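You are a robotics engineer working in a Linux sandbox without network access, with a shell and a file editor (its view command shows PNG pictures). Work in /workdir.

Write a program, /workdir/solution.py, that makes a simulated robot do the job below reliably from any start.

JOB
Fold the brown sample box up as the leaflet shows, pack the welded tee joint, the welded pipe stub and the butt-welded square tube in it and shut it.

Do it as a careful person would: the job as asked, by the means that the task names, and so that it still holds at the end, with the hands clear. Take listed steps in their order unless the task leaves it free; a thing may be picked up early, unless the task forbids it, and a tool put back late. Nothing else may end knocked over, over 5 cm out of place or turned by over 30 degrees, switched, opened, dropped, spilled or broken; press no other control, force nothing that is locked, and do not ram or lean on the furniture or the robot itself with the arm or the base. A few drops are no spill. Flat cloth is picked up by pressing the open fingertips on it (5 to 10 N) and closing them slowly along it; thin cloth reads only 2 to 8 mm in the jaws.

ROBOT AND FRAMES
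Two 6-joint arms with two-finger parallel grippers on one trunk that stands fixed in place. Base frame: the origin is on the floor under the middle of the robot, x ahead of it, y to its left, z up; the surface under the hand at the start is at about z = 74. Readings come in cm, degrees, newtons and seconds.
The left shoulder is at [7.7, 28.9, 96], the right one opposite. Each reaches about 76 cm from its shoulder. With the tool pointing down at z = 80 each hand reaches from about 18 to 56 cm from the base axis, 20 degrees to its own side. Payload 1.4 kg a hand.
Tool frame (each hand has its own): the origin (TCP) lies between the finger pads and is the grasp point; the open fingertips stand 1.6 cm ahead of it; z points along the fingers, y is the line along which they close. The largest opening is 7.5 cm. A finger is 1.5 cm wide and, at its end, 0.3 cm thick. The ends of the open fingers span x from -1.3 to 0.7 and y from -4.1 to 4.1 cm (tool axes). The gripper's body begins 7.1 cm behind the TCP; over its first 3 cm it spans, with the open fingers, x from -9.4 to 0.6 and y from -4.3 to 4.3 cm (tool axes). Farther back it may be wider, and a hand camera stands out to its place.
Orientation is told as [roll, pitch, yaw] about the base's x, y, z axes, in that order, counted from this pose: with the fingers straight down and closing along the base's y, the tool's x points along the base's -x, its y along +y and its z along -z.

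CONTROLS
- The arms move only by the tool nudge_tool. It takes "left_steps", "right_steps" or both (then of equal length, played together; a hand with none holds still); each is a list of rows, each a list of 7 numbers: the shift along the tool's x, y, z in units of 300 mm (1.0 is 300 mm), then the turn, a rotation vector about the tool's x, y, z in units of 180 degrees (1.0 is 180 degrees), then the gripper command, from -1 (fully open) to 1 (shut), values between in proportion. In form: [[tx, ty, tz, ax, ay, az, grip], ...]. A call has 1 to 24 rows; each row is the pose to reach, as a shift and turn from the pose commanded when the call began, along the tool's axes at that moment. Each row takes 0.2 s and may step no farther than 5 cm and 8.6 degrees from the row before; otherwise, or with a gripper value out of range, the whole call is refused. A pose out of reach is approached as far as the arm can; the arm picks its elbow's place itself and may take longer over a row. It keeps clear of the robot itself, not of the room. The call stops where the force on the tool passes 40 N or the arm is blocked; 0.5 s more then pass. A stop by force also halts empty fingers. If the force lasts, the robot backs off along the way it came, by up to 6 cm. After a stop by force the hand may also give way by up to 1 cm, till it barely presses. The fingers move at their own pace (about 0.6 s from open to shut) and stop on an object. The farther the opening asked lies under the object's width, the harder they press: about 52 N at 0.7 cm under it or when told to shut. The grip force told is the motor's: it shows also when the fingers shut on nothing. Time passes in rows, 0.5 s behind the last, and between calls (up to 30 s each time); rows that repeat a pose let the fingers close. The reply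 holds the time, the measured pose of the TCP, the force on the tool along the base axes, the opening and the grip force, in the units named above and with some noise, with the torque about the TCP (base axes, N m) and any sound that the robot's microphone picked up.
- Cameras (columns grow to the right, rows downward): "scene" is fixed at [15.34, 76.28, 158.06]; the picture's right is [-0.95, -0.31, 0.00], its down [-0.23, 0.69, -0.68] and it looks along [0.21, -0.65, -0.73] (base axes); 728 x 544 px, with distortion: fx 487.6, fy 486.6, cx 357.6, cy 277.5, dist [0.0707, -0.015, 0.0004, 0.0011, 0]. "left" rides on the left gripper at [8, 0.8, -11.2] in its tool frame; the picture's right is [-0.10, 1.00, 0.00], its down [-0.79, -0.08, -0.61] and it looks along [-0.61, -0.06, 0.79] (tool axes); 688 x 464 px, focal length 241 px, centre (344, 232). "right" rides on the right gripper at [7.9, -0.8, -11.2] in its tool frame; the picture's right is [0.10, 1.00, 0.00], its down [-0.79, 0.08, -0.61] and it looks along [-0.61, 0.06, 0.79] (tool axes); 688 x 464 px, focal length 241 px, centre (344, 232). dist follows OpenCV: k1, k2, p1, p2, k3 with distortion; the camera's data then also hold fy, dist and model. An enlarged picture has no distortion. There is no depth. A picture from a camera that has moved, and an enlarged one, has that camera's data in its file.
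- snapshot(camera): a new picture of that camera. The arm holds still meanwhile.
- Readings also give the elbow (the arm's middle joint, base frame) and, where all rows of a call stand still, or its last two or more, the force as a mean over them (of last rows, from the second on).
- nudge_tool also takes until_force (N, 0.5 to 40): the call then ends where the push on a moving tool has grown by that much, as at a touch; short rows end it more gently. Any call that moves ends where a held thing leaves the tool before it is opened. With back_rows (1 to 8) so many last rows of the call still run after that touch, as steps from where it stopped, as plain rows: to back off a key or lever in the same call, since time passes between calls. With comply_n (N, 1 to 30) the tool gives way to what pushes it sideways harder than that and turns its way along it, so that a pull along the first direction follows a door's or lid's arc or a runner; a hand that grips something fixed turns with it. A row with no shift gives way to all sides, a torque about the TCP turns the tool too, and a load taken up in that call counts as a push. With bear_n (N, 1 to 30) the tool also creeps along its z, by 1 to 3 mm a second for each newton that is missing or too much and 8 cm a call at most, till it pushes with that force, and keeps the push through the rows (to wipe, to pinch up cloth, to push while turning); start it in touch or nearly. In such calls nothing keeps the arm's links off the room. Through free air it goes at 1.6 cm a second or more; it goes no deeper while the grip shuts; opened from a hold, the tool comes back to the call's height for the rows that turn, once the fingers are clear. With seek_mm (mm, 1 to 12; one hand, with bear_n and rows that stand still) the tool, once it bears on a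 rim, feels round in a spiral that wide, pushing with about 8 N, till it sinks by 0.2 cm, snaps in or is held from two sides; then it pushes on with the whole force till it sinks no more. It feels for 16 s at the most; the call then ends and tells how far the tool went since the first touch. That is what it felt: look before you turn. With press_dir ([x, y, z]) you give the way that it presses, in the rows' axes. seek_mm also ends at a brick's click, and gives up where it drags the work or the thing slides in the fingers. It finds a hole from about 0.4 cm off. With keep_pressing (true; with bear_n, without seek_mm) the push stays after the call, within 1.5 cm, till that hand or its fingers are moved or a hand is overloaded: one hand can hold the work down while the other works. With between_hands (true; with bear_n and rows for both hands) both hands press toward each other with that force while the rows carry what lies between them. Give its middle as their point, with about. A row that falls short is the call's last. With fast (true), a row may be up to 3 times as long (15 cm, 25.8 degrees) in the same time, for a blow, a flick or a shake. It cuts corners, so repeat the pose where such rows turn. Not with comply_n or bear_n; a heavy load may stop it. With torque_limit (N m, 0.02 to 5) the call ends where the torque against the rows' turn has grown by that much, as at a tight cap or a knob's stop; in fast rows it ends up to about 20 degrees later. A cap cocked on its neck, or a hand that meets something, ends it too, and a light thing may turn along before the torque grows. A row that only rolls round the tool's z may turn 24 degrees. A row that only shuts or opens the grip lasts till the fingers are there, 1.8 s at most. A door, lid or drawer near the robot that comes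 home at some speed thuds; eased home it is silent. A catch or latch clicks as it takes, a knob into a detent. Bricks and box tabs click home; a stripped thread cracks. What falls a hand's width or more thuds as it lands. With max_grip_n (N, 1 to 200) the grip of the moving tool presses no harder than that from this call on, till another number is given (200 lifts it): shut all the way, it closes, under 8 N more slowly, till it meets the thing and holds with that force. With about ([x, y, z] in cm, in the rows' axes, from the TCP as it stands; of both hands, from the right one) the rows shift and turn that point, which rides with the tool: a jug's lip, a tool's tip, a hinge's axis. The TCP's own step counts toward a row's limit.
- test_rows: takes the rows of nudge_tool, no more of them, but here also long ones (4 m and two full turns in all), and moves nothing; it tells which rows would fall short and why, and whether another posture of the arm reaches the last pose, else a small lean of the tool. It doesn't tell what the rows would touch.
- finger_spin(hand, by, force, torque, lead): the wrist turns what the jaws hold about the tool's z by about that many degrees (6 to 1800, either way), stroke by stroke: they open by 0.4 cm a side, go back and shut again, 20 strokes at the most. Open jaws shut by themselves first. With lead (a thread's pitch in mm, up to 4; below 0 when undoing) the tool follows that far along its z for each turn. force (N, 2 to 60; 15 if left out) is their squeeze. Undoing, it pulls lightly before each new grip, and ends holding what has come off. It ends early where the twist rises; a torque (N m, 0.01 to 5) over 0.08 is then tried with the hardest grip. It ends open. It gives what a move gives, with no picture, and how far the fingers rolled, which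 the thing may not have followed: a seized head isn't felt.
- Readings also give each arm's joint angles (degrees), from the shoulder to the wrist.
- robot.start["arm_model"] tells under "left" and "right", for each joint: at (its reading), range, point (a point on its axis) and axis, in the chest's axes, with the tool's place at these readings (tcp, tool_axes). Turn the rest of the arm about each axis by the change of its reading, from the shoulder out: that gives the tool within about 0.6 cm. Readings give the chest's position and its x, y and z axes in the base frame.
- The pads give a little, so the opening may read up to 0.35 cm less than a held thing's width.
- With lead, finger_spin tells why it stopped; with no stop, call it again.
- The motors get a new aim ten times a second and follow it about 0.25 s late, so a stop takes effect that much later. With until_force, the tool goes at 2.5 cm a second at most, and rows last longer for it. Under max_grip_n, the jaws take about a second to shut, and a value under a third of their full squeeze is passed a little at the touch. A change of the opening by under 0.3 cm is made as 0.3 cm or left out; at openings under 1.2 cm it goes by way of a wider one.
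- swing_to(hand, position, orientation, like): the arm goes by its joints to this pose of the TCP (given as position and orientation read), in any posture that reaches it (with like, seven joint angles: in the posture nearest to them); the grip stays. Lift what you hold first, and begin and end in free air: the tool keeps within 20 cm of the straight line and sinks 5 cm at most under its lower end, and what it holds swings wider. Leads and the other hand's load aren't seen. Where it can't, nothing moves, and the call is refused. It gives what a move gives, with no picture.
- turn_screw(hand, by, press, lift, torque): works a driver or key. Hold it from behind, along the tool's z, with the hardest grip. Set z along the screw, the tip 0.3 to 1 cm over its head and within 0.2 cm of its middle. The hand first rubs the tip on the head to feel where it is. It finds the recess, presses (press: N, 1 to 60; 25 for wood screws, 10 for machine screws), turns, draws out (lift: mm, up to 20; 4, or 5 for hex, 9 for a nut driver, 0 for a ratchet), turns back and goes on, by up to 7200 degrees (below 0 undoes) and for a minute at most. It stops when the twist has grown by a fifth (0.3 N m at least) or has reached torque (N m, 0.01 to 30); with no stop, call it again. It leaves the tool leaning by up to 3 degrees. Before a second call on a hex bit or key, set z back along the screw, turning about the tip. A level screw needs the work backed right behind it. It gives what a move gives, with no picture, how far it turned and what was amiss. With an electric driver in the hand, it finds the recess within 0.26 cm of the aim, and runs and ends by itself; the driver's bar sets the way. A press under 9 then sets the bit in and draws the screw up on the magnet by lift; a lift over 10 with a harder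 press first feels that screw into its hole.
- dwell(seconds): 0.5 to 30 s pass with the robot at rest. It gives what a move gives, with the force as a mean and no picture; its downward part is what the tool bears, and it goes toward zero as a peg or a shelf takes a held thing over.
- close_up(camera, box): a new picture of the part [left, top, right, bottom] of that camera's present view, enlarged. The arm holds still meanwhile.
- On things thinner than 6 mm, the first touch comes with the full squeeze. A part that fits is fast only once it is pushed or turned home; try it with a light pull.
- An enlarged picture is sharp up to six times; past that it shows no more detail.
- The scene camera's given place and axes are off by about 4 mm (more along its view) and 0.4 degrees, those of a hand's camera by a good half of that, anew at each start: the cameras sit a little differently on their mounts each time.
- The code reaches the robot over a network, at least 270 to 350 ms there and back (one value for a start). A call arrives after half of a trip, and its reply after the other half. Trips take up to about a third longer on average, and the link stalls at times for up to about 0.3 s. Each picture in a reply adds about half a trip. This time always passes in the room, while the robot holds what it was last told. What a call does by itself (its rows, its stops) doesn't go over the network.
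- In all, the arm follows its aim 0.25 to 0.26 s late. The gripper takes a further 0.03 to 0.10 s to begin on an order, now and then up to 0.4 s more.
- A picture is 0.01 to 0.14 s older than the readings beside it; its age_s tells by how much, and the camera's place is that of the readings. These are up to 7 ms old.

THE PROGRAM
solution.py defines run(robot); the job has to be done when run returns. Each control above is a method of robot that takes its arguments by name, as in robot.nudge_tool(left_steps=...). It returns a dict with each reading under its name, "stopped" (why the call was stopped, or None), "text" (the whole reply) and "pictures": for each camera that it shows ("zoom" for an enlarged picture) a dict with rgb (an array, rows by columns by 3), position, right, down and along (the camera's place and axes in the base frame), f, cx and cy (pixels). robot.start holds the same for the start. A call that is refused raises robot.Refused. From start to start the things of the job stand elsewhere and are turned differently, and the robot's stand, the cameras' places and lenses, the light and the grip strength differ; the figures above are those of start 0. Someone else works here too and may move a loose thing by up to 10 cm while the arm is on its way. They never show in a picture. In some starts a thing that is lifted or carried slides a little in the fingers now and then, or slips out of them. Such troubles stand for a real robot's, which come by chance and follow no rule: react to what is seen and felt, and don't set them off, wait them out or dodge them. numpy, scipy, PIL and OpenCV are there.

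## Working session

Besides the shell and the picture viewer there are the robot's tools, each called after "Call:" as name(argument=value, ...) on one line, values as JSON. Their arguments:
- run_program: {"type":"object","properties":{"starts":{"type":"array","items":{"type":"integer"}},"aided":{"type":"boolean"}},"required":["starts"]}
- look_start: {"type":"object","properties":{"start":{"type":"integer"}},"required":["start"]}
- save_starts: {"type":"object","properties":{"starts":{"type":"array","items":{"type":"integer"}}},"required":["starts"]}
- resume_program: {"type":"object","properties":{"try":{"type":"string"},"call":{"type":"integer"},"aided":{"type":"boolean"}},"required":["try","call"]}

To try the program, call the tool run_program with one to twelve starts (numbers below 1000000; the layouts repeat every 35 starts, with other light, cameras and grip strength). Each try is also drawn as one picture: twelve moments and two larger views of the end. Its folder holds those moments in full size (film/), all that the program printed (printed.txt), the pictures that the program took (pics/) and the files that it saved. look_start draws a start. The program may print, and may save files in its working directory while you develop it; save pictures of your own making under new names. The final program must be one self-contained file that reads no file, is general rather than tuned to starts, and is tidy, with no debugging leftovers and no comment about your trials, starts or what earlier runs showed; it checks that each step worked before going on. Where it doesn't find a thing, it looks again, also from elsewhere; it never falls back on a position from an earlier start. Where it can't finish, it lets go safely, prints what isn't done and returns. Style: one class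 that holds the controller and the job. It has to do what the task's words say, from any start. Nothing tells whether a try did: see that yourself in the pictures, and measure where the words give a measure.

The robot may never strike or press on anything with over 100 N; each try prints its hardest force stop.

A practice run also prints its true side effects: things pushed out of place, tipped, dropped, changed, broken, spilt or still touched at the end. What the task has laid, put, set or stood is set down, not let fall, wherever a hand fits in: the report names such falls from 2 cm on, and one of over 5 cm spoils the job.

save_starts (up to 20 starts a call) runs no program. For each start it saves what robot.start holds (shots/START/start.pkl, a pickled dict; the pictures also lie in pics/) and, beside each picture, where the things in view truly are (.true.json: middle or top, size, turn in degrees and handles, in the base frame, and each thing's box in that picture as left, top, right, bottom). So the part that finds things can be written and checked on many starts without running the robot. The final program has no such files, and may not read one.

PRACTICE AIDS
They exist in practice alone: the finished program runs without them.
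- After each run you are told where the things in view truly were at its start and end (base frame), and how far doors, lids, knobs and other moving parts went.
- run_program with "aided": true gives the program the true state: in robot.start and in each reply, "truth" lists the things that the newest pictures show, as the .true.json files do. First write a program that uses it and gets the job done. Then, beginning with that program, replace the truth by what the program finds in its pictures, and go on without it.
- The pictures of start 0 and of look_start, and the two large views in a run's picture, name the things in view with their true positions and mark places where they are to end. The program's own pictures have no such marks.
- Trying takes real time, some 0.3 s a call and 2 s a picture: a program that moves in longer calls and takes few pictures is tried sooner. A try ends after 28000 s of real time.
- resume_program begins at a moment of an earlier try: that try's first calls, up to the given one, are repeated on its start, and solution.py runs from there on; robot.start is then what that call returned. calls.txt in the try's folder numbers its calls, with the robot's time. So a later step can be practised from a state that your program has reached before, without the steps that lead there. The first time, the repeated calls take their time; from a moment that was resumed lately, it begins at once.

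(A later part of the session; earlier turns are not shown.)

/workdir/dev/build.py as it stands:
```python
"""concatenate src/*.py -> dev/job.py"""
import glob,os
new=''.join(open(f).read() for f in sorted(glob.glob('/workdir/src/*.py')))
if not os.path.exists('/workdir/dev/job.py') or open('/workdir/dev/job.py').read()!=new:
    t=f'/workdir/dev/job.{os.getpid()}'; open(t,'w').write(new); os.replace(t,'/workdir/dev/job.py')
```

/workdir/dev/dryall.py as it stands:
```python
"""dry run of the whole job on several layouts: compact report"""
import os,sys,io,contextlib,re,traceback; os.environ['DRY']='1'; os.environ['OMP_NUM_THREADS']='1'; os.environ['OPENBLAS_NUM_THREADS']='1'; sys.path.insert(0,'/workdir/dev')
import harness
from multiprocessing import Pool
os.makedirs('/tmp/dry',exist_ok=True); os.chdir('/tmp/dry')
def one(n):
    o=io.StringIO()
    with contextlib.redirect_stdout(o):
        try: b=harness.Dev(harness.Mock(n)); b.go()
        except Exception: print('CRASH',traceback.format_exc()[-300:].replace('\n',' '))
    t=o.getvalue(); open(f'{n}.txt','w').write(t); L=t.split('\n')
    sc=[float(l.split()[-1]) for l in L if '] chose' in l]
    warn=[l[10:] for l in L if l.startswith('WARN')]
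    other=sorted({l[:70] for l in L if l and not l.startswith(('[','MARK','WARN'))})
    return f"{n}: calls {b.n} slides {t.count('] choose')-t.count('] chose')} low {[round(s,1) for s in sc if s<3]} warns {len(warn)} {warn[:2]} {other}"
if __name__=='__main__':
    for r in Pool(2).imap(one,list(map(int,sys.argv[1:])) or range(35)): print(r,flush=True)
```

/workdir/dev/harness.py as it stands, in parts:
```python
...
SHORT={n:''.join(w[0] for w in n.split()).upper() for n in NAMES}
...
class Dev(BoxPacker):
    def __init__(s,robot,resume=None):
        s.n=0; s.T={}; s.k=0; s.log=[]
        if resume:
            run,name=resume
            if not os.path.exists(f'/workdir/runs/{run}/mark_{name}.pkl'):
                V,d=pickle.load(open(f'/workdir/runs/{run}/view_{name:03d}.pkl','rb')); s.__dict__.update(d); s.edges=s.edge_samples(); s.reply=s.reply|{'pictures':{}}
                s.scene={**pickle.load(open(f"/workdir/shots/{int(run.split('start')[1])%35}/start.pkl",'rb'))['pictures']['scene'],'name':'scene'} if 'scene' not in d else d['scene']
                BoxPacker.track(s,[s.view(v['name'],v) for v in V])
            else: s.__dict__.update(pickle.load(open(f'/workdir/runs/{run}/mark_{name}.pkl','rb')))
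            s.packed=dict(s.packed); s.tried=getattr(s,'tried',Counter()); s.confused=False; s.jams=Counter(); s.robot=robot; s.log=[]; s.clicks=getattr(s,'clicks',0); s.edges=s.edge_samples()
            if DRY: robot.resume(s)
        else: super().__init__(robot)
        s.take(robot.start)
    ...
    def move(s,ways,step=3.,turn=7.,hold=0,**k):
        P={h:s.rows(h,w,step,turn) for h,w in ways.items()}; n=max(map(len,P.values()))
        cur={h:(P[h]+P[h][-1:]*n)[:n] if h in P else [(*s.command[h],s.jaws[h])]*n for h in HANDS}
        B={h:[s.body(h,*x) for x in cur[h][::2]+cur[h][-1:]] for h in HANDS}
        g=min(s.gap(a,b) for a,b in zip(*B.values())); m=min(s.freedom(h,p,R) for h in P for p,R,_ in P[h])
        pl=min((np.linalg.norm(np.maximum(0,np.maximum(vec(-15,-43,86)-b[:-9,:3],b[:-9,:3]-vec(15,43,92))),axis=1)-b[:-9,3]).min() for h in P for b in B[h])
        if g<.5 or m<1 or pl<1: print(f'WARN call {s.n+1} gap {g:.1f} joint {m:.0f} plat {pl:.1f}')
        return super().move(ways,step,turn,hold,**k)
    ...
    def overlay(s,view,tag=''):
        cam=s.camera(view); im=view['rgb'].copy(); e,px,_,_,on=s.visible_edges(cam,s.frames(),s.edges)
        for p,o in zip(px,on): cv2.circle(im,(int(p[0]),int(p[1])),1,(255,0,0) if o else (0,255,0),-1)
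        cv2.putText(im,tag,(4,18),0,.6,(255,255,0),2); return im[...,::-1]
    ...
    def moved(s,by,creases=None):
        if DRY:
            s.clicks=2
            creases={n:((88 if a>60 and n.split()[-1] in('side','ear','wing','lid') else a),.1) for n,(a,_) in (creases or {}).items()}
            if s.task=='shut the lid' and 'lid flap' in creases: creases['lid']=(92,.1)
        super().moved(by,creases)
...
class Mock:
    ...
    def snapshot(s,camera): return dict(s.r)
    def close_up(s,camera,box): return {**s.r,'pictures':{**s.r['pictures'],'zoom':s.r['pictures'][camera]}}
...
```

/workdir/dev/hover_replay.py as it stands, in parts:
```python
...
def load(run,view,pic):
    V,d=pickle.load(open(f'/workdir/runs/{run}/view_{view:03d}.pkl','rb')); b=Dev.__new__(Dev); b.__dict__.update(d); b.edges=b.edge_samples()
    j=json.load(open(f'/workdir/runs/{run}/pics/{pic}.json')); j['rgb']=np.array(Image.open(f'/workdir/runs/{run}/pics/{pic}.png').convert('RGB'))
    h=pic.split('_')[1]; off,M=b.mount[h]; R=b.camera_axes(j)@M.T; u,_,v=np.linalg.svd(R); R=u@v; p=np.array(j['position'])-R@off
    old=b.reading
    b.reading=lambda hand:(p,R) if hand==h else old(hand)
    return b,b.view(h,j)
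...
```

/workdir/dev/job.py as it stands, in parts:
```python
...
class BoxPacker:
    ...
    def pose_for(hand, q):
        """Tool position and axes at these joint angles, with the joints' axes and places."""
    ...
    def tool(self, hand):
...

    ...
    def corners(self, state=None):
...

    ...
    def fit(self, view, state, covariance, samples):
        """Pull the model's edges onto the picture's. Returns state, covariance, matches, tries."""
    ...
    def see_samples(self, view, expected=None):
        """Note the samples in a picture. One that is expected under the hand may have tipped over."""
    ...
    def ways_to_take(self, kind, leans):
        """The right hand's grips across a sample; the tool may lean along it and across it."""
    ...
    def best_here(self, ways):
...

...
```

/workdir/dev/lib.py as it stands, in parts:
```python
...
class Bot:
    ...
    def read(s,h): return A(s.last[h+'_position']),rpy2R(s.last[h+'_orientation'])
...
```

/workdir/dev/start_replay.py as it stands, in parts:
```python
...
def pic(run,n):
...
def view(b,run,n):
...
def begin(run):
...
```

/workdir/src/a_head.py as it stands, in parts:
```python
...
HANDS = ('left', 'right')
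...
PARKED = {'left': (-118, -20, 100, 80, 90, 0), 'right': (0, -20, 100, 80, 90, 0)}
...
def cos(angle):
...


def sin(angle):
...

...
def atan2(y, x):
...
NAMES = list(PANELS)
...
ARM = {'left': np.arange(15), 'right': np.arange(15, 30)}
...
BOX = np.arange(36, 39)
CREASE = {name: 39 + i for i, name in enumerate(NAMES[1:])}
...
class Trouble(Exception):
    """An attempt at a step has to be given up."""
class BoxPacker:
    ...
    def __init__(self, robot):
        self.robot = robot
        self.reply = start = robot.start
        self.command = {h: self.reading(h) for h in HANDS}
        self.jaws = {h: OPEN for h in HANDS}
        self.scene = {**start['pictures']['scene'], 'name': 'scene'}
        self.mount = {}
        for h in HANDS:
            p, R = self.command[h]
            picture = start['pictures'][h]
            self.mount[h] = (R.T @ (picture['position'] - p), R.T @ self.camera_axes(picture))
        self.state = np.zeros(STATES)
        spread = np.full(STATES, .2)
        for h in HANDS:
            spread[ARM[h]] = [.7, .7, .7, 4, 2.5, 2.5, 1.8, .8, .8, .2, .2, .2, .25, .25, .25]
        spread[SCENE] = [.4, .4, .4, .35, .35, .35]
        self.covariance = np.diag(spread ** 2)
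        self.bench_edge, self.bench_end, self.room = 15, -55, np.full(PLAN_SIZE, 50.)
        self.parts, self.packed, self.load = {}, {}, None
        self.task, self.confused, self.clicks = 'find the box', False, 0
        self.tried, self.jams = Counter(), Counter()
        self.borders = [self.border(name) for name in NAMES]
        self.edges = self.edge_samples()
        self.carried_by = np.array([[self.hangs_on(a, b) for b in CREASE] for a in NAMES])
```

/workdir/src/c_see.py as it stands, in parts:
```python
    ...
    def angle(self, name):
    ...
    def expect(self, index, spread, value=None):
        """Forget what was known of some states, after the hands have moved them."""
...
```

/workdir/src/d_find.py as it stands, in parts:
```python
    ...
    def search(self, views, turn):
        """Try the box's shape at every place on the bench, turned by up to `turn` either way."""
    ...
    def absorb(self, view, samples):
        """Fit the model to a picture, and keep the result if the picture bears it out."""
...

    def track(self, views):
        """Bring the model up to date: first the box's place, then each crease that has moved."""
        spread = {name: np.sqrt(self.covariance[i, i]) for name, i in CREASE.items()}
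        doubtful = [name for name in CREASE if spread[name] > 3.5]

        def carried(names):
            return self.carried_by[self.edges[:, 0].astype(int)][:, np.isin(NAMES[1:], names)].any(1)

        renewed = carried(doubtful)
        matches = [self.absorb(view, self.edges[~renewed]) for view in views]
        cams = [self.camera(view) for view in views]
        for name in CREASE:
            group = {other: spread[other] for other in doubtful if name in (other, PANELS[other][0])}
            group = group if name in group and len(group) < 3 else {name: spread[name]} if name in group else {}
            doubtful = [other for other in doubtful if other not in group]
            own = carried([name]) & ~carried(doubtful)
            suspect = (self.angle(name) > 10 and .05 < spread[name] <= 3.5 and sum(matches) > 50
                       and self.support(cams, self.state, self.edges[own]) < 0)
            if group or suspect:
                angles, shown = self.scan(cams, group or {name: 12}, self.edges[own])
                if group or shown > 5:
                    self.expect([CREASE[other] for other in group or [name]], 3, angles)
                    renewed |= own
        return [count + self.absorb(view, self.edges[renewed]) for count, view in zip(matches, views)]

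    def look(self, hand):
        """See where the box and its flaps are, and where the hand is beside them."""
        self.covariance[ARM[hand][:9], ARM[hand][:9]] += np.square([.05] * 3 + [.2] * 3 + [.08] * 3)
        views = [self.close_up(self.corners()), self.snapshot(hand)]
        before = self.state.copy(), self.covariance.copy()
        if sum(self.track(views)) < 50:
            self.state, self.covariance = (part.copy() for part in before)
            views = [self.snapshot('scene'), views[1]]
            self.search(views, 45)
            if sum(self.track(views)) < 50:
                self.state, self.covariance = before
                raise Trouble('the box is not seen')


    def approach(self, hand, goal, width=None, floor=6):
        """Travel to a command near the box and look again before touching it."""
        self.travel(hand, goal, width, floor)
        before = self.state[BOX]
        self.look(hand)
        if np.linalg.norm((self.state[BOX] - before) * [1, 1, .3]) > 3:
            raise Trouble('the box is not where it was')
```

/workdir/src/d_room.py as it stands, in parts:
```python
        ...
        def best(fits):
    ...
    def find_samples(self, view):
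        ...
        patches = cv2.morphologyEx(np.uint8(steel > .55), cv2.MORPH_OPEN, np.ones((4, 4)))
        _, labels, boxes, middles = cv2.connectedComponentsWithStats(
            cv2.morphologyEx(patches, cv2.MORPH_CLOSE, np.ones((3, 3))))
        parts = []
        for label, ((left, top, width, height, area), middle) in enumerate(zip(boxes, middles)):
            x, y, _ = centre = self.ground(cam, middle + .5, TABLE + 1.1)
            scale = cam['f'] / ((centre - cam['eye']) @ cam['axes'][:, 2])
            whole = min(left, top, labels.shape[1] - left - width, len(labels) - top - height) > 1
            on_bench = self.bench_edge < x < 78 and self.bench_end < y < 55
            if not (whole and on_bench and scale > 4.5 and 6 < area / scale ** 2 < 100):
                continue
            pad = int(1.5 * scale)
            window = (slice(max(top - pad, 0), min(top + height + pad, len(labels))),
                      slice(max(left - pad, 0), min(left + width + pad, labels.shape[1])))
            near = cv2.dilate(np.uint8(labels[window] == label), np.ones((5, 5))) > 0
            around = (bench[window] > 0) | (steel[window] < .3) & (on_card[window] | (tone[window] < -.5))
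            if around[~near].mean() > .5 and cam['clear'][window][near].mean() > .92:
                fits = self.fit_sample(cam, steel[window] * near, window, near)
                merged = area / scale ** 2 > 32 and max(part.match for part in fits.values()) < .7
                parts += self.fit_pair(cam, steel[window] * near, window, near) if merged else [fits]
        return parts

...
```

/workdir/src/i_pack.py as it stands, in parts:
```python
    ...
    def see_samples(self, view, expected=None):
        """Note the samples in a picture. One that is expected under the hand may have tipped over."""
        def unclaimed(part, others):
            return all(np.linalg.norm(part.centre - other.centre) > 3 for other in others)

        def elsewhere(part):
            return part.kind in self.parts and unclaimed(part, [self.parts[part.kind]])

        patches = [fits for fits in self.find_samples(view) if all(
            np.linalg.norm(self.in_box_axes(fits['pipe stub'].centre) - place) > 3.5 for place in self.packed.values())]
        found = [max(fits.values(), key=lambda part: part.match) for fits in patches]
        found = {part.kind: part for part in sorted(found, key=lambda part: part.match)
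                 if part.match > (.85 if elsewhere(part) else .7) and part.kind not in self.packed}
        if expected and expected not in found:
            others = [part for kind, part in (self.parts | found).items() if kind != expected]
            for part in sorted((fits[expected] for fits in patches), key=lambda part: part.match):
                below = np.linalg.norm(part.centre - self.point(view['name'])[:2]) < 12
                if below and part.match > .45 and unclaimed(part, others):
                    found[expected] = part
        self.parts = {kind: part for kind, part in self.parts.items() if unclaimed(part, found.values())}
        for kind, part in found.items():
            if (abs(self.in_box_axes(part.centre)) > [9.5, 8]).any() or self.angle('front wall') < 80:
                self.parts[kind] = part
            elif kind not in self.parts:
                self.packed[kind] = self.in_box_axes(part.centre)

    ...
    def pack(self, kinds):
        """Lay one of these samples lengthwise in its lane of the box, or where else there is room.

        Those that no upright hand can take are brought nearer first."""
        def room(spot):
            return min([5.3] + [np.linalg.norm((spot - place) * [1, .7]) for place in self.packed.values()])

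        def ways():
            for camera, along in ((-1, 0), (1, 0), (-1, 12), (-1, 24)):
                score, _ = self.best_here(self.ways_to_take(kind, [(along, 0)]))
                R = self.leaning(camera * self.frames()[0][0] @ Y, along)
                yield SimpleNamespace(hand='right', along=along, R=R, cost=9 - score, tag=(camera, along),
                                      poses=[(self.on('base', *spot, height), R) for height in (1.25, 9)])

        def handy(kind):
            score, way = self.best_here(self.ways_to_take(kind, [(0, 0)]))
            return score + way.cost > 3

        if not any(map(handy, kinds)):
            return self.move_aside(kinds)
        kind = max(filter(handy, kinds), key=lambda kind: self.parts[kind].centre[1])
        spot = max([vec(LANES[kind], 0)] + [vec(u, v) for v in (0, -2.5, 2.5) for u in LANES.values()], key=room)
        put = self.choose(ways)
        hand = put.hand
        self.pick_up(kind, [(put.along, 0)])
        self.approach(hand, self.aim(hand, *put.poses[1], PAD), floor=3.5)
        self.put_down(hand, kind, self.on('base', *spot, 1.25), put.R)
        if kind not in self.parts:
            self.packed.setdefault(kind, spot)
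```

View /tmp/b.png

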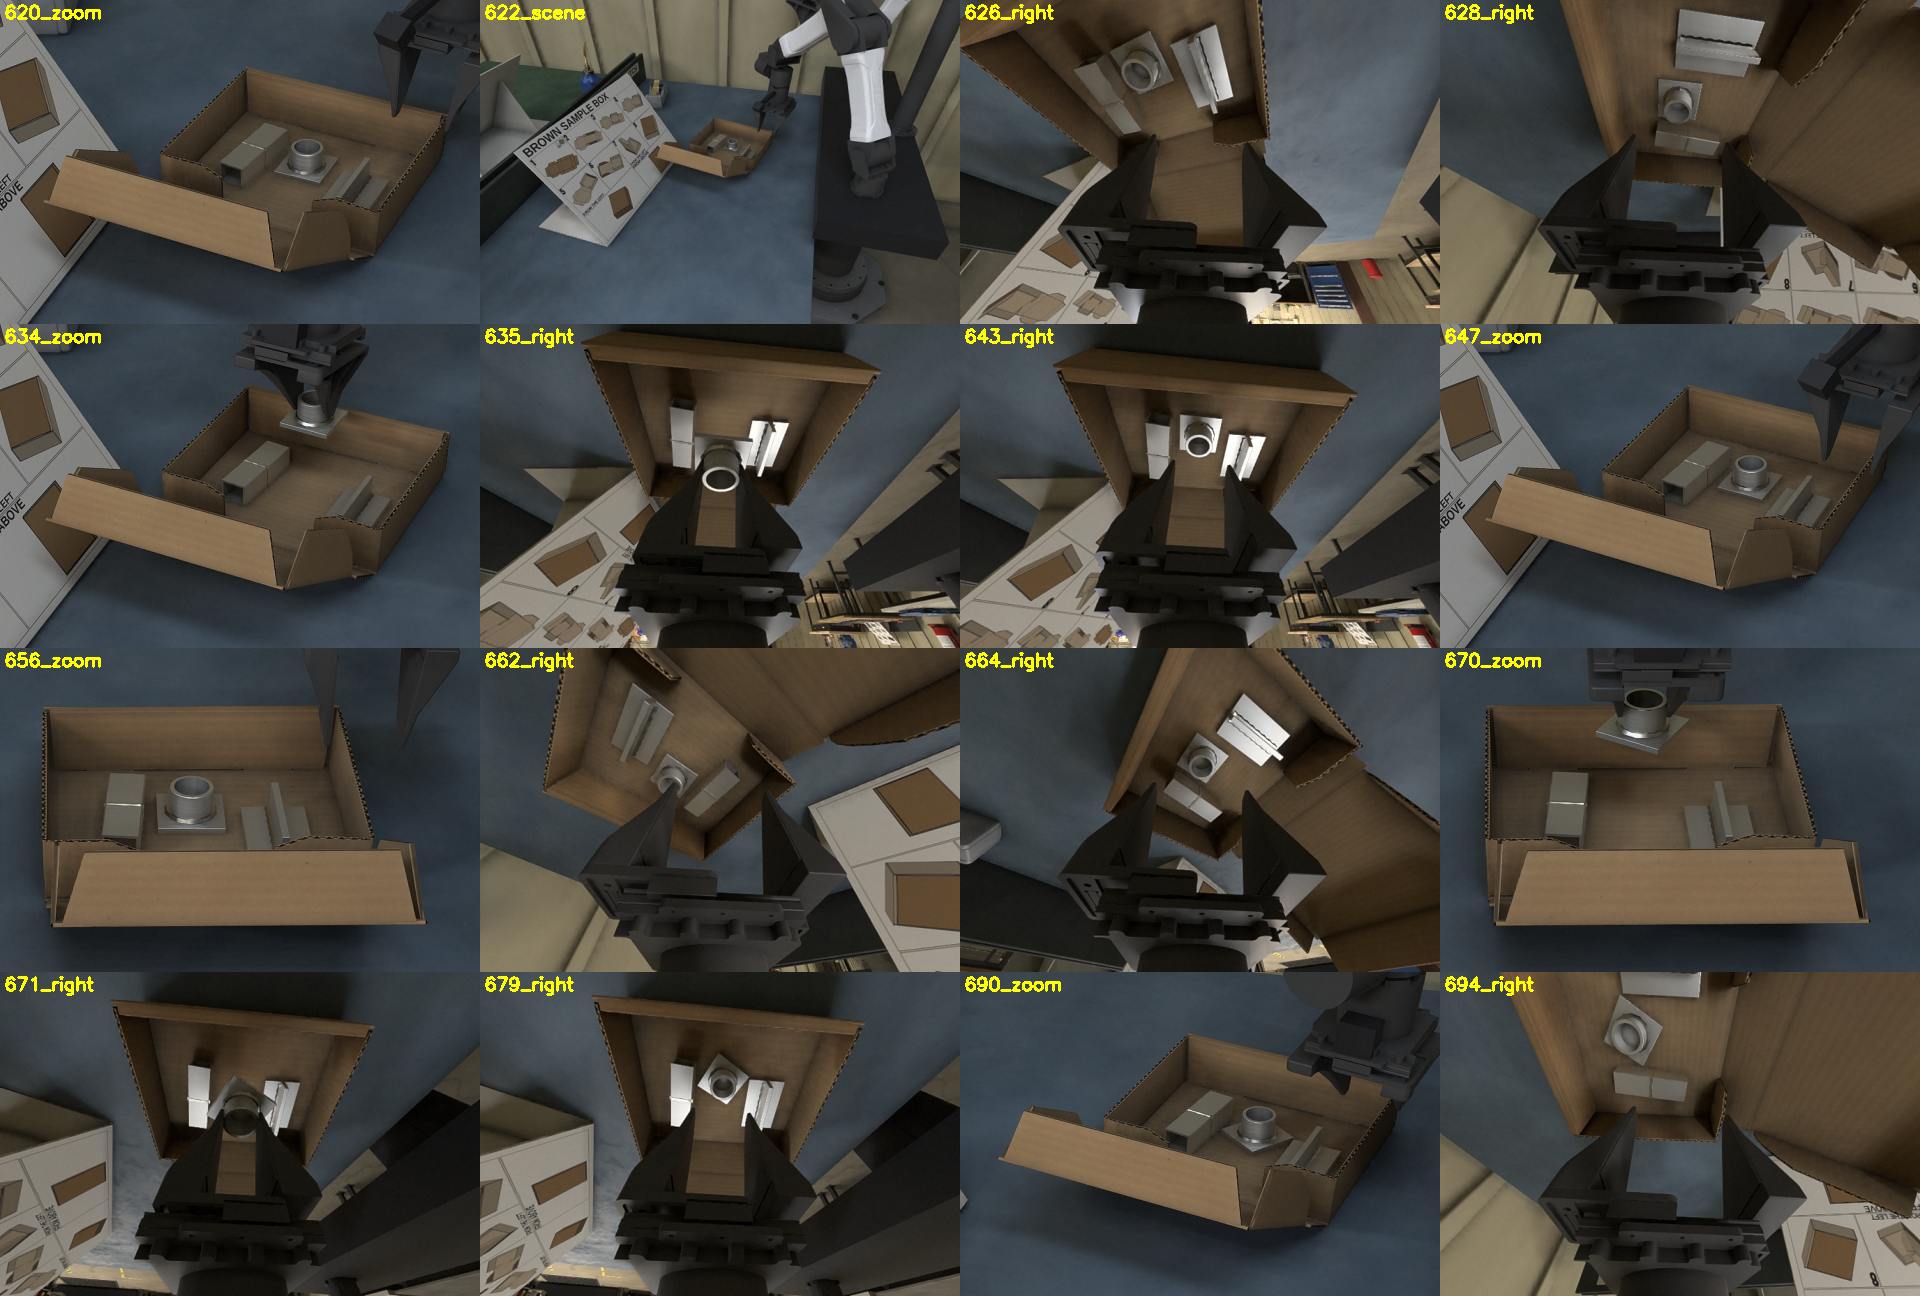

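```bash
cd /workdir; sed -n 55,101p src/d_find.py; sed -n 64,80p src/c_see.py; sed -n 241,310p src/c_see.py; cat > /tmp/t.py <<'EOF'
import sys; sys.path.insert(0,'/workdir/dev')
from start_replay import *
run='108_start116'; b=begin(run)
def est(s): return ' '.join(f"{SHORT[n]}={s.angle(n):.0f}" for n in NAMES[1:])+' |%.1f,%.1f,%.1f'%tuple(s.state[BOX])
for n in NAMES[1:]: b.expect([CREASE[n]],2,{'back wall':37,'lid':-2,'lid flap':72}.get(n,90))
def V(a,c):
    for h in HANDS: b.poses_[h]=b.pose_for(h,PARKED[h])[:2]
    v2=view(b,run,c); return [view(b,run,a),v2]
v=V(551,552); b.search([b.view('scene',pic(run,581)[1]),v[1]],45); print(b.track(v),est(b))
for a,c in((551,552),(561,562),(579,580),(581,580),(598,599),(600,599),(611,612)):
    v=V(a,c); m=b.track(v)
    w=[float(np.median(np.log((x['rgb'][...,0]+4.)/(x['rgb'][...,2]+4.))-x['tone']*.64)) for x in v]
    print(a,m,np.round(w,2),est(b))
EOF
python3 /tmp/t.py
```

```text
    def search(self, views, turn):
        """Try the box's shape at every place on the bench, turned by up to `turn` either way."""
        cams, votes = [self.camera(view) for view in views], []
        for cam in cams:
            card = (abs(cam['tone']) < .15) & (cam['light'] > 4.4)
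            plan = self.top_view(cam, (card - 2. * (cam['tone'] < -.8)) * cam['clear'])
            votes.append(cv2.copyMakeBorder(np.float32(plan), *[40] * 4, cv2.BORDER_CONSTANT))
        best = (-np.inf,)
        for yaw in self.state[BOX[2]] + np.arange(-turn, turn, 3):
            scores = sum(cv2.matchTemplate(plan, self.silhouette(cam, yaw), cv2.TM_CCORR)
                         for cam, plan in zip(cams, votes))
            _, score, _, (j, i) = cv2.minMaxLoc(scores)
            best = max(best, (score, i + PLAN_CORNER[0], j + PLAN_CORNER[1], yaw))
        self.expect(BOX, [1.5, 1.5, 4], best[1:])

    def absorb(self, view, samples):
        """Fit the model to a picture, and keep the result if the picture bears it out."""
        state, covariance, matches, tries = self.fit(view, self.state, self.covariance, samples)
        good = matches >= max(6, .5 * tries)
        if good:
            self.state, self.covariance = state, covariance
        return matches * good

    def find_blank(self, views):
        self.search(views, 180)
        return sum(self.absorb(view, self.edges) > 40 for view in views) >= 2

    def support(self, cams, state, samples):
        """How well the pictures show these edges where the state puts them."""
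        frames, total = self.frames(state), 0.
        for cam in cams:
            _, pixels, normals, thick, on_card = self.visible_edges(cam, frames, samples)
            if len(pixels):
                score = self.evidence(cam, pixels, normals, thick, on_card, np.arange(-2, 2.1, .5)[None], True)
                total += (np.minimum(score.max(1) / .2, 1) - np.where(on_card, .25, .4)).sum()
        return total

    def scan(self, cams, spreads, samples):
        """Try some creases at all the angles that they may have. Returns the best, and how well they show."""
        expected, spread = vec(*map(self.angle, spreads)), vec(*spreads.values())
        least = -45 if all('ear' in name for name in spreads) else -6
        grid = np.stack(np.meshgrid(*[np.arange(max(least, a - 3 * s), min(150, a + 3 * s), 1 + len(spreads))
                                      for a, s in zip(expected, spread)]), -1)
        scores = np.apply_along_axis(
            lambda angles: self.support(cams, self.bent(dict(zip(spreads, angles))), samples), -1, grid)
        scores = gaussian_filter(scores, .7) - 1.5 * (((grid - expected) / spread) ** 2).sum(-1)
        return grid[np.unravel_index(scores.argmax(), scores.shape)], scores.max()
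    def angle(self, name):
        return self.state[CREASE[name]]

    def expect(self, index, spread, value=None):
        """Forget what was known of some states, after the hands have moved them."""
        index = np.atleast_1d(index)
        self.covariance[index, :] = self.covariance[:, index] = 0
        self.covariance[index, index] = np.square(spread)
        if value is not None:
            self.state[index] = value

    def moved(self, by, creases=None):
        """The box may have slid so far, and these creases stand at about (angle, spread)."""
        self.covariance[BOX, BOX] += np.square([by, by, 3 * by])
        for name, (angle, spread) in (creases or {}).items():
            self.expect(CREASE[name], spread, angle)

    def evidence(self, cam, pixels, normals, thick, on_card, offsets, sure):
        """How much the picture looks like a cut edge at these offsets along the normals."""
        def line(image, shift):
            reach = offsets + np.reshape(shift, (-1, 1))
            return self.sample(cam[image], pixels[:, None] + normals[:, None] * reach[..., None])

        drop = line('light', -.75) - line('light', .75)
        card, beyond = line('tone', -3) > -.3, line('tone', thick)
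        bright = line('light', thick) - line('light', -3) > -.55
        free = card & ((beyond < -.75) | (sure & bright & (beyond < -.3)))
        outline = free * (np.maximum(drop, 0) + .3 * (line('tone', -1) - line('tone', 1)))
        overlap = (card & (beyond > -.3) & sure) * np.maximum(drop, -.6 * drop)
        return np.where(on_card[:, None], overlap, outline)

    def slopes(self, cam, frames, edges, points, normals):
        """How the samples move along their image normals with each state and with the camera."""
        local = (points - cam['eye']) @ cam['axes']
        pull = np.c_[normals, -(normals * local[:, :2]).sum(1) / local[:, 2]]
        pull = cam['f'] / local[:, 2:] * pull @ cam['axes'].T
        wrench = np.c_[pull, np.cross(points, pull)]
        turns, shifts = frames
        slopes = -wrench @ cam['twists'].T
        slopes[:, BOX] = wrench @ self.free_twists(np.eye(3), shifts[0])[[0, 1, 5]].T
        hinges = np.array([self.twist(R @ vec(dv, -du, 0), R @ vec(*crease, 0) + t)
                           for R, t, (_, crease, (du, dv), _) in zip(turns, shifts, PANELS.values())])
        slopes[:, BOX[-1] + 1:] = wrench @ hinges[1:].T * self.carried_by[edges[:, 0].astype(int)]
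        return np.c_[slopes, -wrench @ self.free_twists(np.eye(3), cam['eye']).T]

    def fit(self, view, state, covariance, samples):
        """Pull the model's edges onto the picture's. Returns state, covariance, matches, tries."""
        shake = np.square([.05, .05, .05, .15, .15, .15]) * (.1 if view['name'] == 'scene' else 1)
        prior = np.diag(np.r_[np.zeros(STATES), shake])
        prior[:STATES, :STATES] = covariance
        stiffness, known = np.linalg.inv(prior), prior
        mean = guess = np.r_[state, np.zeros(6)]

        def model():
            cam = self.camera(view, guess)
            cam.update(eye=cam['eye'] + guess[-6:-3], axes=rot(guess[-3:]) @ cam['axes'])
            return cam, self.frames(guess)

        for doubt in (1, .5, .25, .1, .03, .01, 0, 0):
            cam, frames = model()
            edges, pixels, normals, thick, on_card = self.visible_edges(cam, frames, samples)
            if len(edges) < 6:
                return state, covariance, 0, 0
            J = self.slopes(cam, frames, edges, self.placed(frames, edges, cam['eye'])[0], normals)
            reach = np.minimum(2 + 2.5 * np.sqrt((J @ (known + doubt ** 2 * prior) * J).sum(1)), 45)
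            offsets = reach[:, None] * np.linspace(-1, 1, int(np.clip(3 * reach.max(), 11, 91)))
            score = self.evidence(cam, pixels, normals, thick, on_card, offsets, reach[:, None] < 8)
            near = np.minimum(score, .3 + .2 * score) * (1 - .5 * (offsets / reach[:, None]) ** 2)
            found = offsets[np.arange(len(edges)), np.argmax(near, 1)]
            offsets = found[:, None] + np.linspace(-1, 1, 9)
            score = self.evidence(cam, pixels, normals, thick, on_card, offsets, reach[:, None] < 8)
            peak = np.maximum(score - .8 * score.max(1)[:, None], 1e-9)
            targets = pixels + normals * ((offsets * peak).sum(1) / peak.sum(1))[:, None]
            trust = (score.max(1) > .05) * np.clip(score.max(1) / .2, 0, 1) * np.where(on_card, .5, 1)
            for narrowing in (2, 4, 6):
                points = self.placed(frames, edges, cam['eye'])[0]
                miss = ((self.project(cam, points) - targets) * normals).sum(1)
                J = self.slopes(cam, frames, edges, points, normals)
                scale = np.maximum(.8, reach / narrowing)
                weight = trust / (1 + (miss / scale) ** 2) ** 2 / (2 * scale) ** 2
                known = np.linalg.inv(stiffness + J.T @ (J * weight[:, None]))
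                guess = guess - known @ (J.T @ (weight * miss) + stiffness @ (guess - mean))
                cam, frames = model()
        matches = int(((trust > 0) & (abs(miss) < 1.3)).sum())
        return guess[:STATES], known[:STATES, :STATES], matches, np.where(on_card, .4, 1).sum()

    def outline(self, cam, frames, shrink=1):
found True
box [ 30.12  25.11 -26.43] edge 16 -39.0
[np.int64(0), np.int64(0)] FW=90 WT=90 IW=90 BW=37 L=-2 LF=72 LS=90 LFE=90 LBE=90 LLW=90 RS=90 RFE=90 RBE=90 RLW=90 |36.0,3.0,-2.4
551 [np.int64(0), np.int64(0)] [0.39 0.46] FW=90 WT=90 IW=90 BW=37 L=-2 LF=72 LS=90 LFE=90 LBE=90 LLW=90 RS=90 RFE=90 RBE=90 RLW=90 |36.0,3.0,-2.4
561 [np.int64(0), np.int64(0)] [0.37 0.48] FW=90 WT=90 IW=90 BW=37 L=-2 LF=72 LS=90 LFE=90 LBE=90 LLW=90 RS=90 RFE=90 RBE=90 RLW=90 |36.0,3.0,-2.4
579 [np.int64(0), np.int64(0)] [0.37 0.49] FW=90 WT=90 IW=90 BW=37 L=-2 LF=72 LS=90 LFE=90 LBE=90 LLW=90 RS=90 RFE=90 RBE=90 RLW=90 |36.0,3.0,-2.4
581 [np.int64(0), np.int64(0)] [0.37 0.49] FW=90 WT=90 IW=90 BW=37 L=-2 LF=72 LS=90 LFE=90 LBE=90 LLW=90 RS=90 RFE=90 RBE=90 RLW=90 |36.0,3.0,-2.4
598 [np.int64(0), np.int64(0)] [0.36 0.47] FW=90 WT=90 IW=90 BW=37 L=-2 LF=72 LS=90 LFE=90 LBE=90 LLW=90 RS=90 RFE=90 RBE=90 RLW=90 |36.0,3.0,-2.4
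600 [np.int64(0), np.int64(0)] [0.35 0.47] FW=90 WT=90 IW=90 BW=37 L=-2 LF=72 LS=90 LFE=90 LBE=90 LLW=90 RS=90 RFE=90 RBE=90 RLW=90 |36.0,3.0,-2.4
611 [np.int64(0), np.int64(0)] [0.36 0.43] FW=90 WT=90 IW=90 BW=37 L=-2 LF=72 LS=90 LFE=90 LBE=90 LLW=90 RS=90 RFE=90 RBE=90 RLW=90 |36.0,3.0,-2.4
```

```bash
cd /workdir; cat > /tmp/t.py <<'EOF'
import sys; sys.path.insert(0,'/workdir/dev')
from start_replay import *
run='108_start116'; b=begin(run)
def est(s): return ' '.join(f"{SHORT[n]}={s.angle(n):.0f}" for n in NAMES[1:])+' |%.1f,%.1f,%.1f'%tuple(s.state[BOX])
for n in NAMES[1:]: b.expect([CREASE[n]],2,{'back wall':37,'lid':-2,'lid flap':72}.get(n,90))
def V(a,c):
    for h in HANDS: b.poses_[h]=b.pose_for(h,PARKED[h])[:2]
    v2=view(b,run,c); return [view(b,run,a),v2]
view(b,run,607); p,R=b.tool('right'); c=p+8*R[:,2]; yaw=atan2(-R[1,0],-R[0,0])-90; print(c,yaw)
b.expect(BOX,[1.5,1.5,4],[c[0],c[1],yaw])
ims=[]
for a,c in((561,562),(551,552),(561,562),(579,580),(581,580),(598,599),(600,599),(611,612)):
    v=V(a,c); b.covariance[ARM[v[1]['name']][:9],ARM[v[1]['name']][:9]]+=np.square([.05]*3+[.2]*3+[.08]*3)
    f=[b.fit(x,b.state,b.covariance,b.edges)[2:] for x in v]; m=b.track(v)
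    print(a,[(int(i),int(j)) for i,j in f],list(map(int,m)),est(b))
    if a in(579,598): ims.append(np.hstack([cv2.resize(Dev.overlay(b,x,''),(688,464)) for x in v]))
cv2.imwrite('/tmp/a.png',np.vstack(ims))
pickle.dump((b.state,b.covariance),open('/tmp/s116.pkl','wb'))
EOF
python3 /tmp/t.py
```

```text
found True
box [ 30.12  25.11 -26.43] edge 16 -39.0
[37.49 11.01 75.77] -10.21709530565117
561 [(232, 272), (29, 81)] [232, 51] FW=90 WT=90 IW=90 BW=38 L=0 LF=70 LS=89 LFE=90 LBE=90 LLW=90 RS=89 RFE=90 RBE=90 RLW=92 |36.7,14.2,-7.5
551 [(194, 229), (132, 183)] [194, 134] FW=91 WT=90 IW=90 BW=37 L=0 LF=70 LS=89 LFE=90 LBE=91 LLW=91 RS=89 RFE=90 RBE=90 RLW=92 |36.7,14.2,-7.5
561 [(265, 272), (51, 80)] [265, 51] FW=91 WT=90 IW=90 BW=37 L=0 LF=70 LS=89 LFE=90 LBE=91 LLW=91 RS=89 RFE=90 RBE=90 RLW=92 |36.7,14.2,-7.5
579 [(15, 267), (1, 99)] [0, 0] FW=91 WT=90 IW=90 BW=37 L=0 LF=70 LS=89 LFE=90 LBE=91 LLW=91 RS=89 RFE=90 RBE=90 RLW=92 |36.7,14.2,-7.5
581 [(57, 255), (1, 99)] [0, 0] FW=91 WT=90 IW=90 BW=37 L=0 LF=70 LS=89 LFE=90 LBE=91 LLW=91 RS=89 RFE=90 RBE=90 RLW=92 |36.7,14.2,-7.5
598 [(14, 272), (5, 114)] [0, 0] FW=91 WT=90 IW=90 BW=37 L=0 LF=70 LS=89 LFE=90 LBE=91 LLW=91 RS=89 RFE=90 RBE=90 RLW=92 |36.7,14.2,-7.5
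600 [(55, 258), (0, 115)] [0, 0] FW=91 WT=90 IW=90 BW=37 L=0 LF=70 LS=89 LFE=90 LBE=91 LLW=91 RS=89 RFE=90 RBE=90 RLW=92 |36.7,14.2,-7.5
611 [(13, 275), (2, 84)] [0, 0] FW=91 WT=90 IW=90 BW=37 L=0 LF=70 LS=89 LFE=90 LBE=91 LLW=91 RS=89 RFE=90 RBE=90 RLW=92 |36.7,14.2,-7.5
```

View /tmp/a.png

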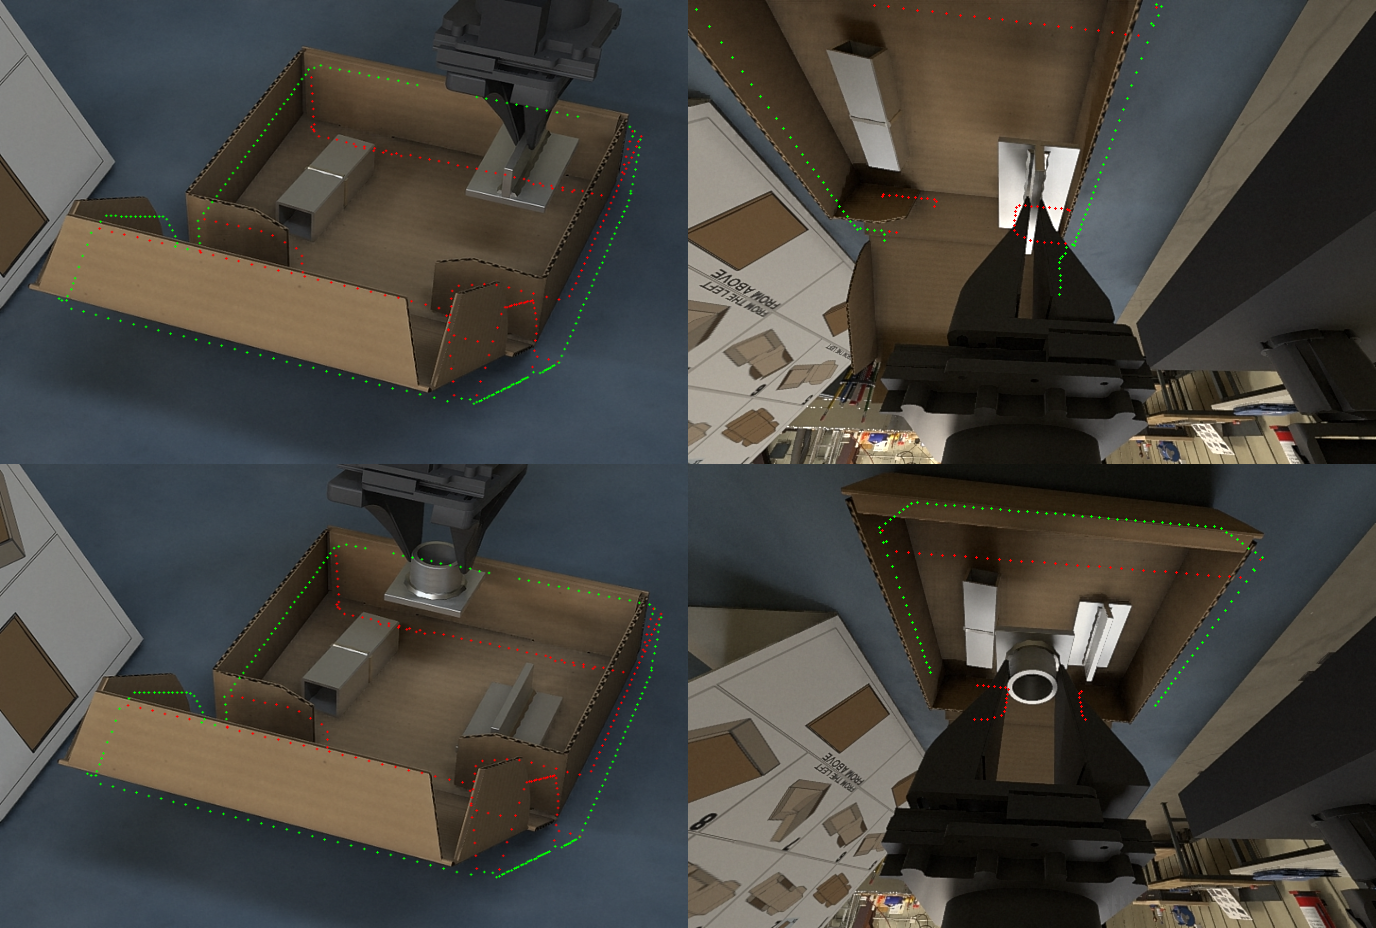

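```bash
cd /workdir; python3 - <<'EOF'
def sub(p,old,new):
    s=open(p).read(); assert old in s,(p,old); open(p,'w').write(s.replace(old,new))
s=open('src/d_find.py').read()
old=s[s.index("        if sum(self.track(views)) < 50:\n            self.state, self.covariance = (part"):s.index("\n\n    def approach")]
new='''        if sum(self.track(views)) < 50:
            self.state, self.covariance = before
            self.find_again(views[1])

    def find_again(self, hand_view):
        """The box has been shifted: try it at places round about, and keep the one that fits best."""
        scene, start = self.snapshot('scene'), (self.state, self.covariance)
        settled = self.edges[~self.carried(self.doubtful())]
        self.state, self.covariance = (part.copy() for part in start)
        self.search([scene, hand_view], 45)
        ring = [(7 * cos(angle), 7 * sin(angle), 0) for angle in range(0, 360, 60)]
        trials = []
        for place in (self.state[BOX], *(start[0][BOX] + [(0, 0, 0), *ring])):
            self.state, self.covariance = (part.copy() for part in start)
            for spread in (3, 1):
                self.expect(BOX, [spread, spread, 3 * spread], place)
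                state, _, matches, _ = self.fit(scene, self.state, self.covariance, settled[::2])
                place = state[BOX]
            trials.append((matches, *place))
        self.expect(BOX, [.6, .6, 2], max(trials)[1:])
        if sum(self.track([self.close_up(self.corners()), hand_view])) < 50:
            self.state, self.covariance = start
            raise Trouble('the box is not seen')
'''
s=s.replace(old,new)
old=s[s.index("    def track(self, views):"):s.index("        matches = [self.absorb(view, self.edges[~renewed])")]
new='''    def doubtful(self):
        return [name for name, i in CREASE.items() if self.covariance[i, i] > 3.5 ** 2]

    def carried(self, names):
        """Which of the edge samples these creases move."""
        return self.carried_by[self.edges[:, 0].astype(int)][:, np.isin(NAMES[1:], names)].any(1)

    def track(self, views):
        """Bring the model up to date: first the box's place, then each crease that has moved."""
        spread = {name: np.sqrt(self.covariance[i, i]) for name, i in CREASE.items()}
        doubtful = self.doubtful()
        renewed = self.carried(doubtful)
'''
s=s.replace(old,new).replace("own = carried([name]) & ~carried(doubtful)","own = self.carried([name]) & ~self.carried(doubtful)")
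open('src/d_find.py','w').write(s)
sub('src/d_room.py',"""            on_bench = self.bench_edge < x < 78 and self.bench_end < y < 55
""","""            on_bench = 14 < x < 70 and self.bench_end < y < 55
""")
sub('src/d_room.py',"""            if around[~near].mean() > .5 and cam""","""            if around[~near].mean() > (.5 if x > self.bench_edge else .75) and cam""")
sub('src/i_pack.py',"or self.angle('front wall') < 80:","or not self.packing:")
sub('src/i_pack.py',"""        if not any(map(handy, kinds)):
""","""        self.packing = True
        if not any(map(handy, kinds)):
""")
sub('src/i_pack.py',"""        if kind not in self.parts:
            self.packed.setdefault(kind, spot)""","""        self.moved(.8)
        if kind not in self.parts:
            self.packed.setdefault(kind, spot)""")
sub('src/a_head.py',"self.parts, self.packed, self.load = {}, {}, None","self.parts, self.packed, self.load, self.packing = {}, {}, None, False")
EOF
sed -i 's/s.jams=Counter();/s.jams=Counter(); s.packing=getattr(s,"packing",False);/' dev/harness.py; python3 dev/build.py
cat > /tmp/t.py <<'EOF'
import os; os.environ['OMP_NUM_THREADS']='1'; os.environ['OPENBLAS_NUM_THREADS']='1'
import sys; sys.path.insert(0,'/workdir/dev')
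from start_replay import *
run='108_start116'; b=begin(run)
def est(s): return ' '.join(f"{SHORT[n]}={s.angle(n):.0f}" for n in NAMES[1:7])+' |%.1f,%.1f,%.1f'%tuple(s.state[BOX])
S,C=pickle.load(open('/tmp/s116.pkl','rb'))
for (z,h,sc),off in (((579,580,581),(0,0,0)),((598,599,600),(0,0,0)),((598,599,600),(7,-5,10)),((579,580,581),(-6,6,-15)),((620,621,622),(0,0,0))):
    b.state,b.covariance=S.copy(),C.copy(); b.state[BOX]+=off
    for k in HANDS: b.poses_[k]=b.pose_for(k,PARKED[k])[:2]
    hv=view(b,run,h); b.snapshot=lambda n:view(b,run,sc); b.close_up=lambda p:view(b,run,z)
    t=time.time()
    try: b.find_again(hv); print(z,off,est(b),b.track([view(b,run,z),hv]),round(time.time()-t,1))
    except Trouble as e: print(z,off,e)
EOF
(python3 /tmp/t.py > /tmp/o1.txt 2>&1 &  python3 dev/start_replay.py 108_start114 9 17 24 29 2>&1 | cut -c1-260; wait); cat /tmp/o1.txt
```

```text
found True
box [ 35.44   9.04 -13.87] edge 24 -50.0
9 [{'squ': ([55.9, -15.9], 0.9)}, {'pip': ([39.3, -23.7], 0.9)}]
     {'pipe stub': [39.3, -23.7], 'square tube': [55.9, -15.9]}
17 [{'tee': ([22.7, -17.2], 0.95)}, {'pip': ([39.6, -23.7], 0.9)}, {'squ': ([57.2, -15.2], 0.84)}]
     {'square tube': [57.2, -15.2], 'pipe stub': [39.6, -23.7], 'tee joint': [22.7, -17.2]}
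24 [{'tee': ([22.6, -17.1], 0.89)}, {'pip': ([39.5, -23.7], 0.93)}, {'squ': ([56.3, -15.6], 0.84)}]
     {'square tube': [56.3, -15.6], 'tee joint': [22.6, -17.1], 'pipe stub': [39.5, -23.7]}
29 [{'squ': ([57.3, -15.1], 0.83)}]
     {'tee joint': [22.6, -17.1], 'pipe stub': [39.5, -23.7], 'square tube': [57.3, -15.1]}
found True
box [ 30.12  25.11 -26.43] edge 16 -39.0
579 (0, 0, 0) FW=91 WT=90 IW=90 BW=37 L=0 LF=70 |38.2,13.5,-8.9 [np.int64(151), np.int64(0)] 3.3
598 (0, 0, 0) FW=91 WT=90 IW=90 BW=37 L=0 LF=70 |38.2,13.5,-8.9 [np.int64(150), np.int64(0)] 3.5
598 (7, -5, 10) FW=91 WT=90 IW=90 BW=37 L=0 LF=70 |38.2,13.5,-8.9 [np.int64(150), np.int64(0)] 3.6
579 (-6, 6, -15) FW=91 WT=90 IW=90 BW=37 L=0 LF=70 |38.2,13.5,-8.9 [np.int64(151), np.int64(0)] 3.4
620 (0, 0, 0) FW=91 WT=90 IW=91 BW=37 L=0 LF=70 |41.9,6.5,-12.4 [np.int64(167), np.int64(0)] 2.7
```

```bash
cd /workdir; cat > /tmp/t.py <<'EOF'
import os; os.environ['OMP_NUM_THREADS']='1'; os.environ['OPENBLAS_NUM_THREADS']='1'
import sys; sys.path.insert(0,'/workdir/dev')
from start_replay import *
b=begin('108_start114'); b.see_samples(view(b,'108_start114',17))
for leans in ([(0,0)],[(12,0)],[(24,0)]):
    s,w=b.best_here(b.ways_to_take('tee joint',leans)); print(leans,round(s+w.cost,1),w.tag)
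run='108_start116'; b=begin(run)
b.state,b.covariance=pickle.load(open('/tmp/s116.pkl','rb'))
for k in HANDS: b.poses_[k]=b.pose_for(k,PARKED[k])[:2]
hv=view(b,run,599); b.snapshot=lambda n:view(b,run,600); b.close_up=lambda p:view(b,run,598); b.find_again(hv)
v=[view(b,run,598),hv]; print([b.fit(x,b.state,b.covariance,b.edges)[2:] for x in v])
cv2.imwrite('/tmp/a.png',np.hstack([cv2.resize(Dev.overlay(b,x,''),(688,464)) for x in v]))
EOF
(python3 /tmp/t.py > /tmp/o1.txt 2>&1 & python3 dev/strip.py; python3 dev/dryall.py 9 | cut -c1-200; wait); cat /tmp/o1.txt
```

```text
lines 2025 over 120: []
9: calls 487 slides 2 low [] warns 2 ['349 gap 0.4 joint 13 plat 27.9', '351 gap 0.3 joint 16 plat 28.1'] []
found True
box [ 35.44   9.04 -13.87] edge 24 -50.0
[(0, 0)] 8.5 (180, 0, 0)
[(12, 0)] 8.5 (180, 12, 0)
[(24, 0)] 8.4 (180, 24, 0)
found True
box [ 30.12  25.11 -26.43] edge 16 -39.0
[(150, np.float64(270.40000000000003)), (35, np.float64(117.20000000000002))]
```

View /tmp/a.png

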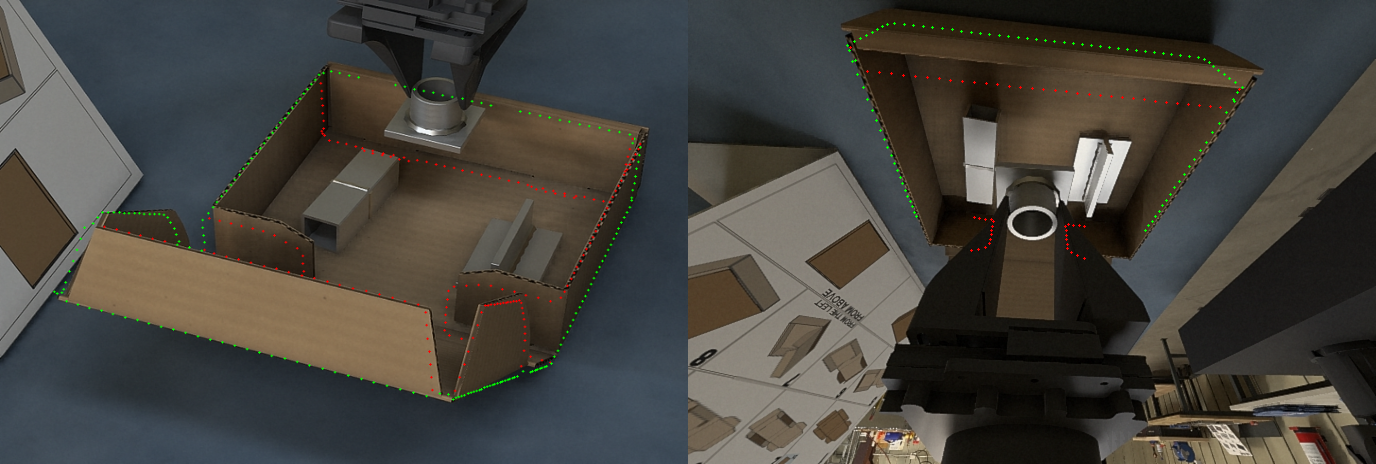

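```bash
cd /workdir; python3 - <<'EOF'
def sub(p,old,new):
    s=open(p).read(); assert old in s,(p,old); open(p,'w').write(s.replace(old,new))
sub('src/d_find.py',"""        scene, start = self.snapshot('scene'), (self.state, self.covariance)
""","""        if self.angle('back wall') > 10 and 'back wall' not in self.doubtful():
            self.expect(CREASE['back wall'], 6)
        scene, start = self.snapshot('scene'), (self.state, self.covariance)
""")
sub('src/i_pack.py',"        self.moved(.8)\n","        self.moved(.8, {'back wall': (self.angle('back wall'), 4)})\n")
EOF
python3 dev/build.py; cat > /tmp/t.py <<'EOF'
import os; os.environ['OMP_NUM_THREADS']='1'; os.environ['OPENBLAS_NUM_THREADS']='1'
import sys; sys.path.insert(0,'/workdir/dev')
from start_replay import *
def est(s): return ' '.join(f"{SHORT[n]}={s.angle(n):.0f}" for n in NAMES[1:7])+' |%.1f,%.1f,%.1f'%tuple(s.state[BOX])
run='108_start116'; b=begin(run); S=pickle.load(open('/tmp/s116.pkl','rb'))
for z,h,sc in ((579,580,581),(598,599,600)):
  for mode in (0,1):
    b.state,b.covariance=(x.copy() for x in S)
    for k in HANDS: b.poses_[k]=b.pose_for(k,PARKED[k])[:2]
    hv=view(b,run,h); b.snapshot=lambda n:view(b,run,sc); b.close_up=lambda p:view(b,run,z); v=[view(b,run,z),hv]
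    if mode: b.find_again(hv)
    else: b.moved(.8,{'back wall':(b.angle('back wall'),4)}); print(b.track(v))
    print(z,mode,est(b),[b.fit(x,b.state,b.covariance,b.edges)[2] for x in v])
cv2.imwrite('/tmp/a.png',np.hstack([cv2.resize(Dev.overlay(b,x,''),(688,464)) for x in v]))
EOF
python3 /tmp/t.py; python3 dev/strip.py
```

```text
found True
box [ 30.12  25.11 -26.43] edge 16 -39.0
[np.int64(246), np.int64(70)]
579 0 FW=91 WT=90 IW=90 BW=35 L=0 LF=70 |37.9,12.4,-8.8 [252, 69]
579 1 FW=91 WT=90 IW=90 BW=35 L=1 LF=70 |38.0,12.4,-8.8 [250, 68]
[np.int64(261), np.int64(84)]
598 0 FW=91 WT=90 IW=90 BW=35 L=0 LF=70 |37.9,12.5,-8.8 [272, 84]
598 1 FW=91 WT=90 IW=90 BW=35 L=0 LF=70 |38.0,12.4,-8.8 [271, 92]
lines 2027 over 120: []
```

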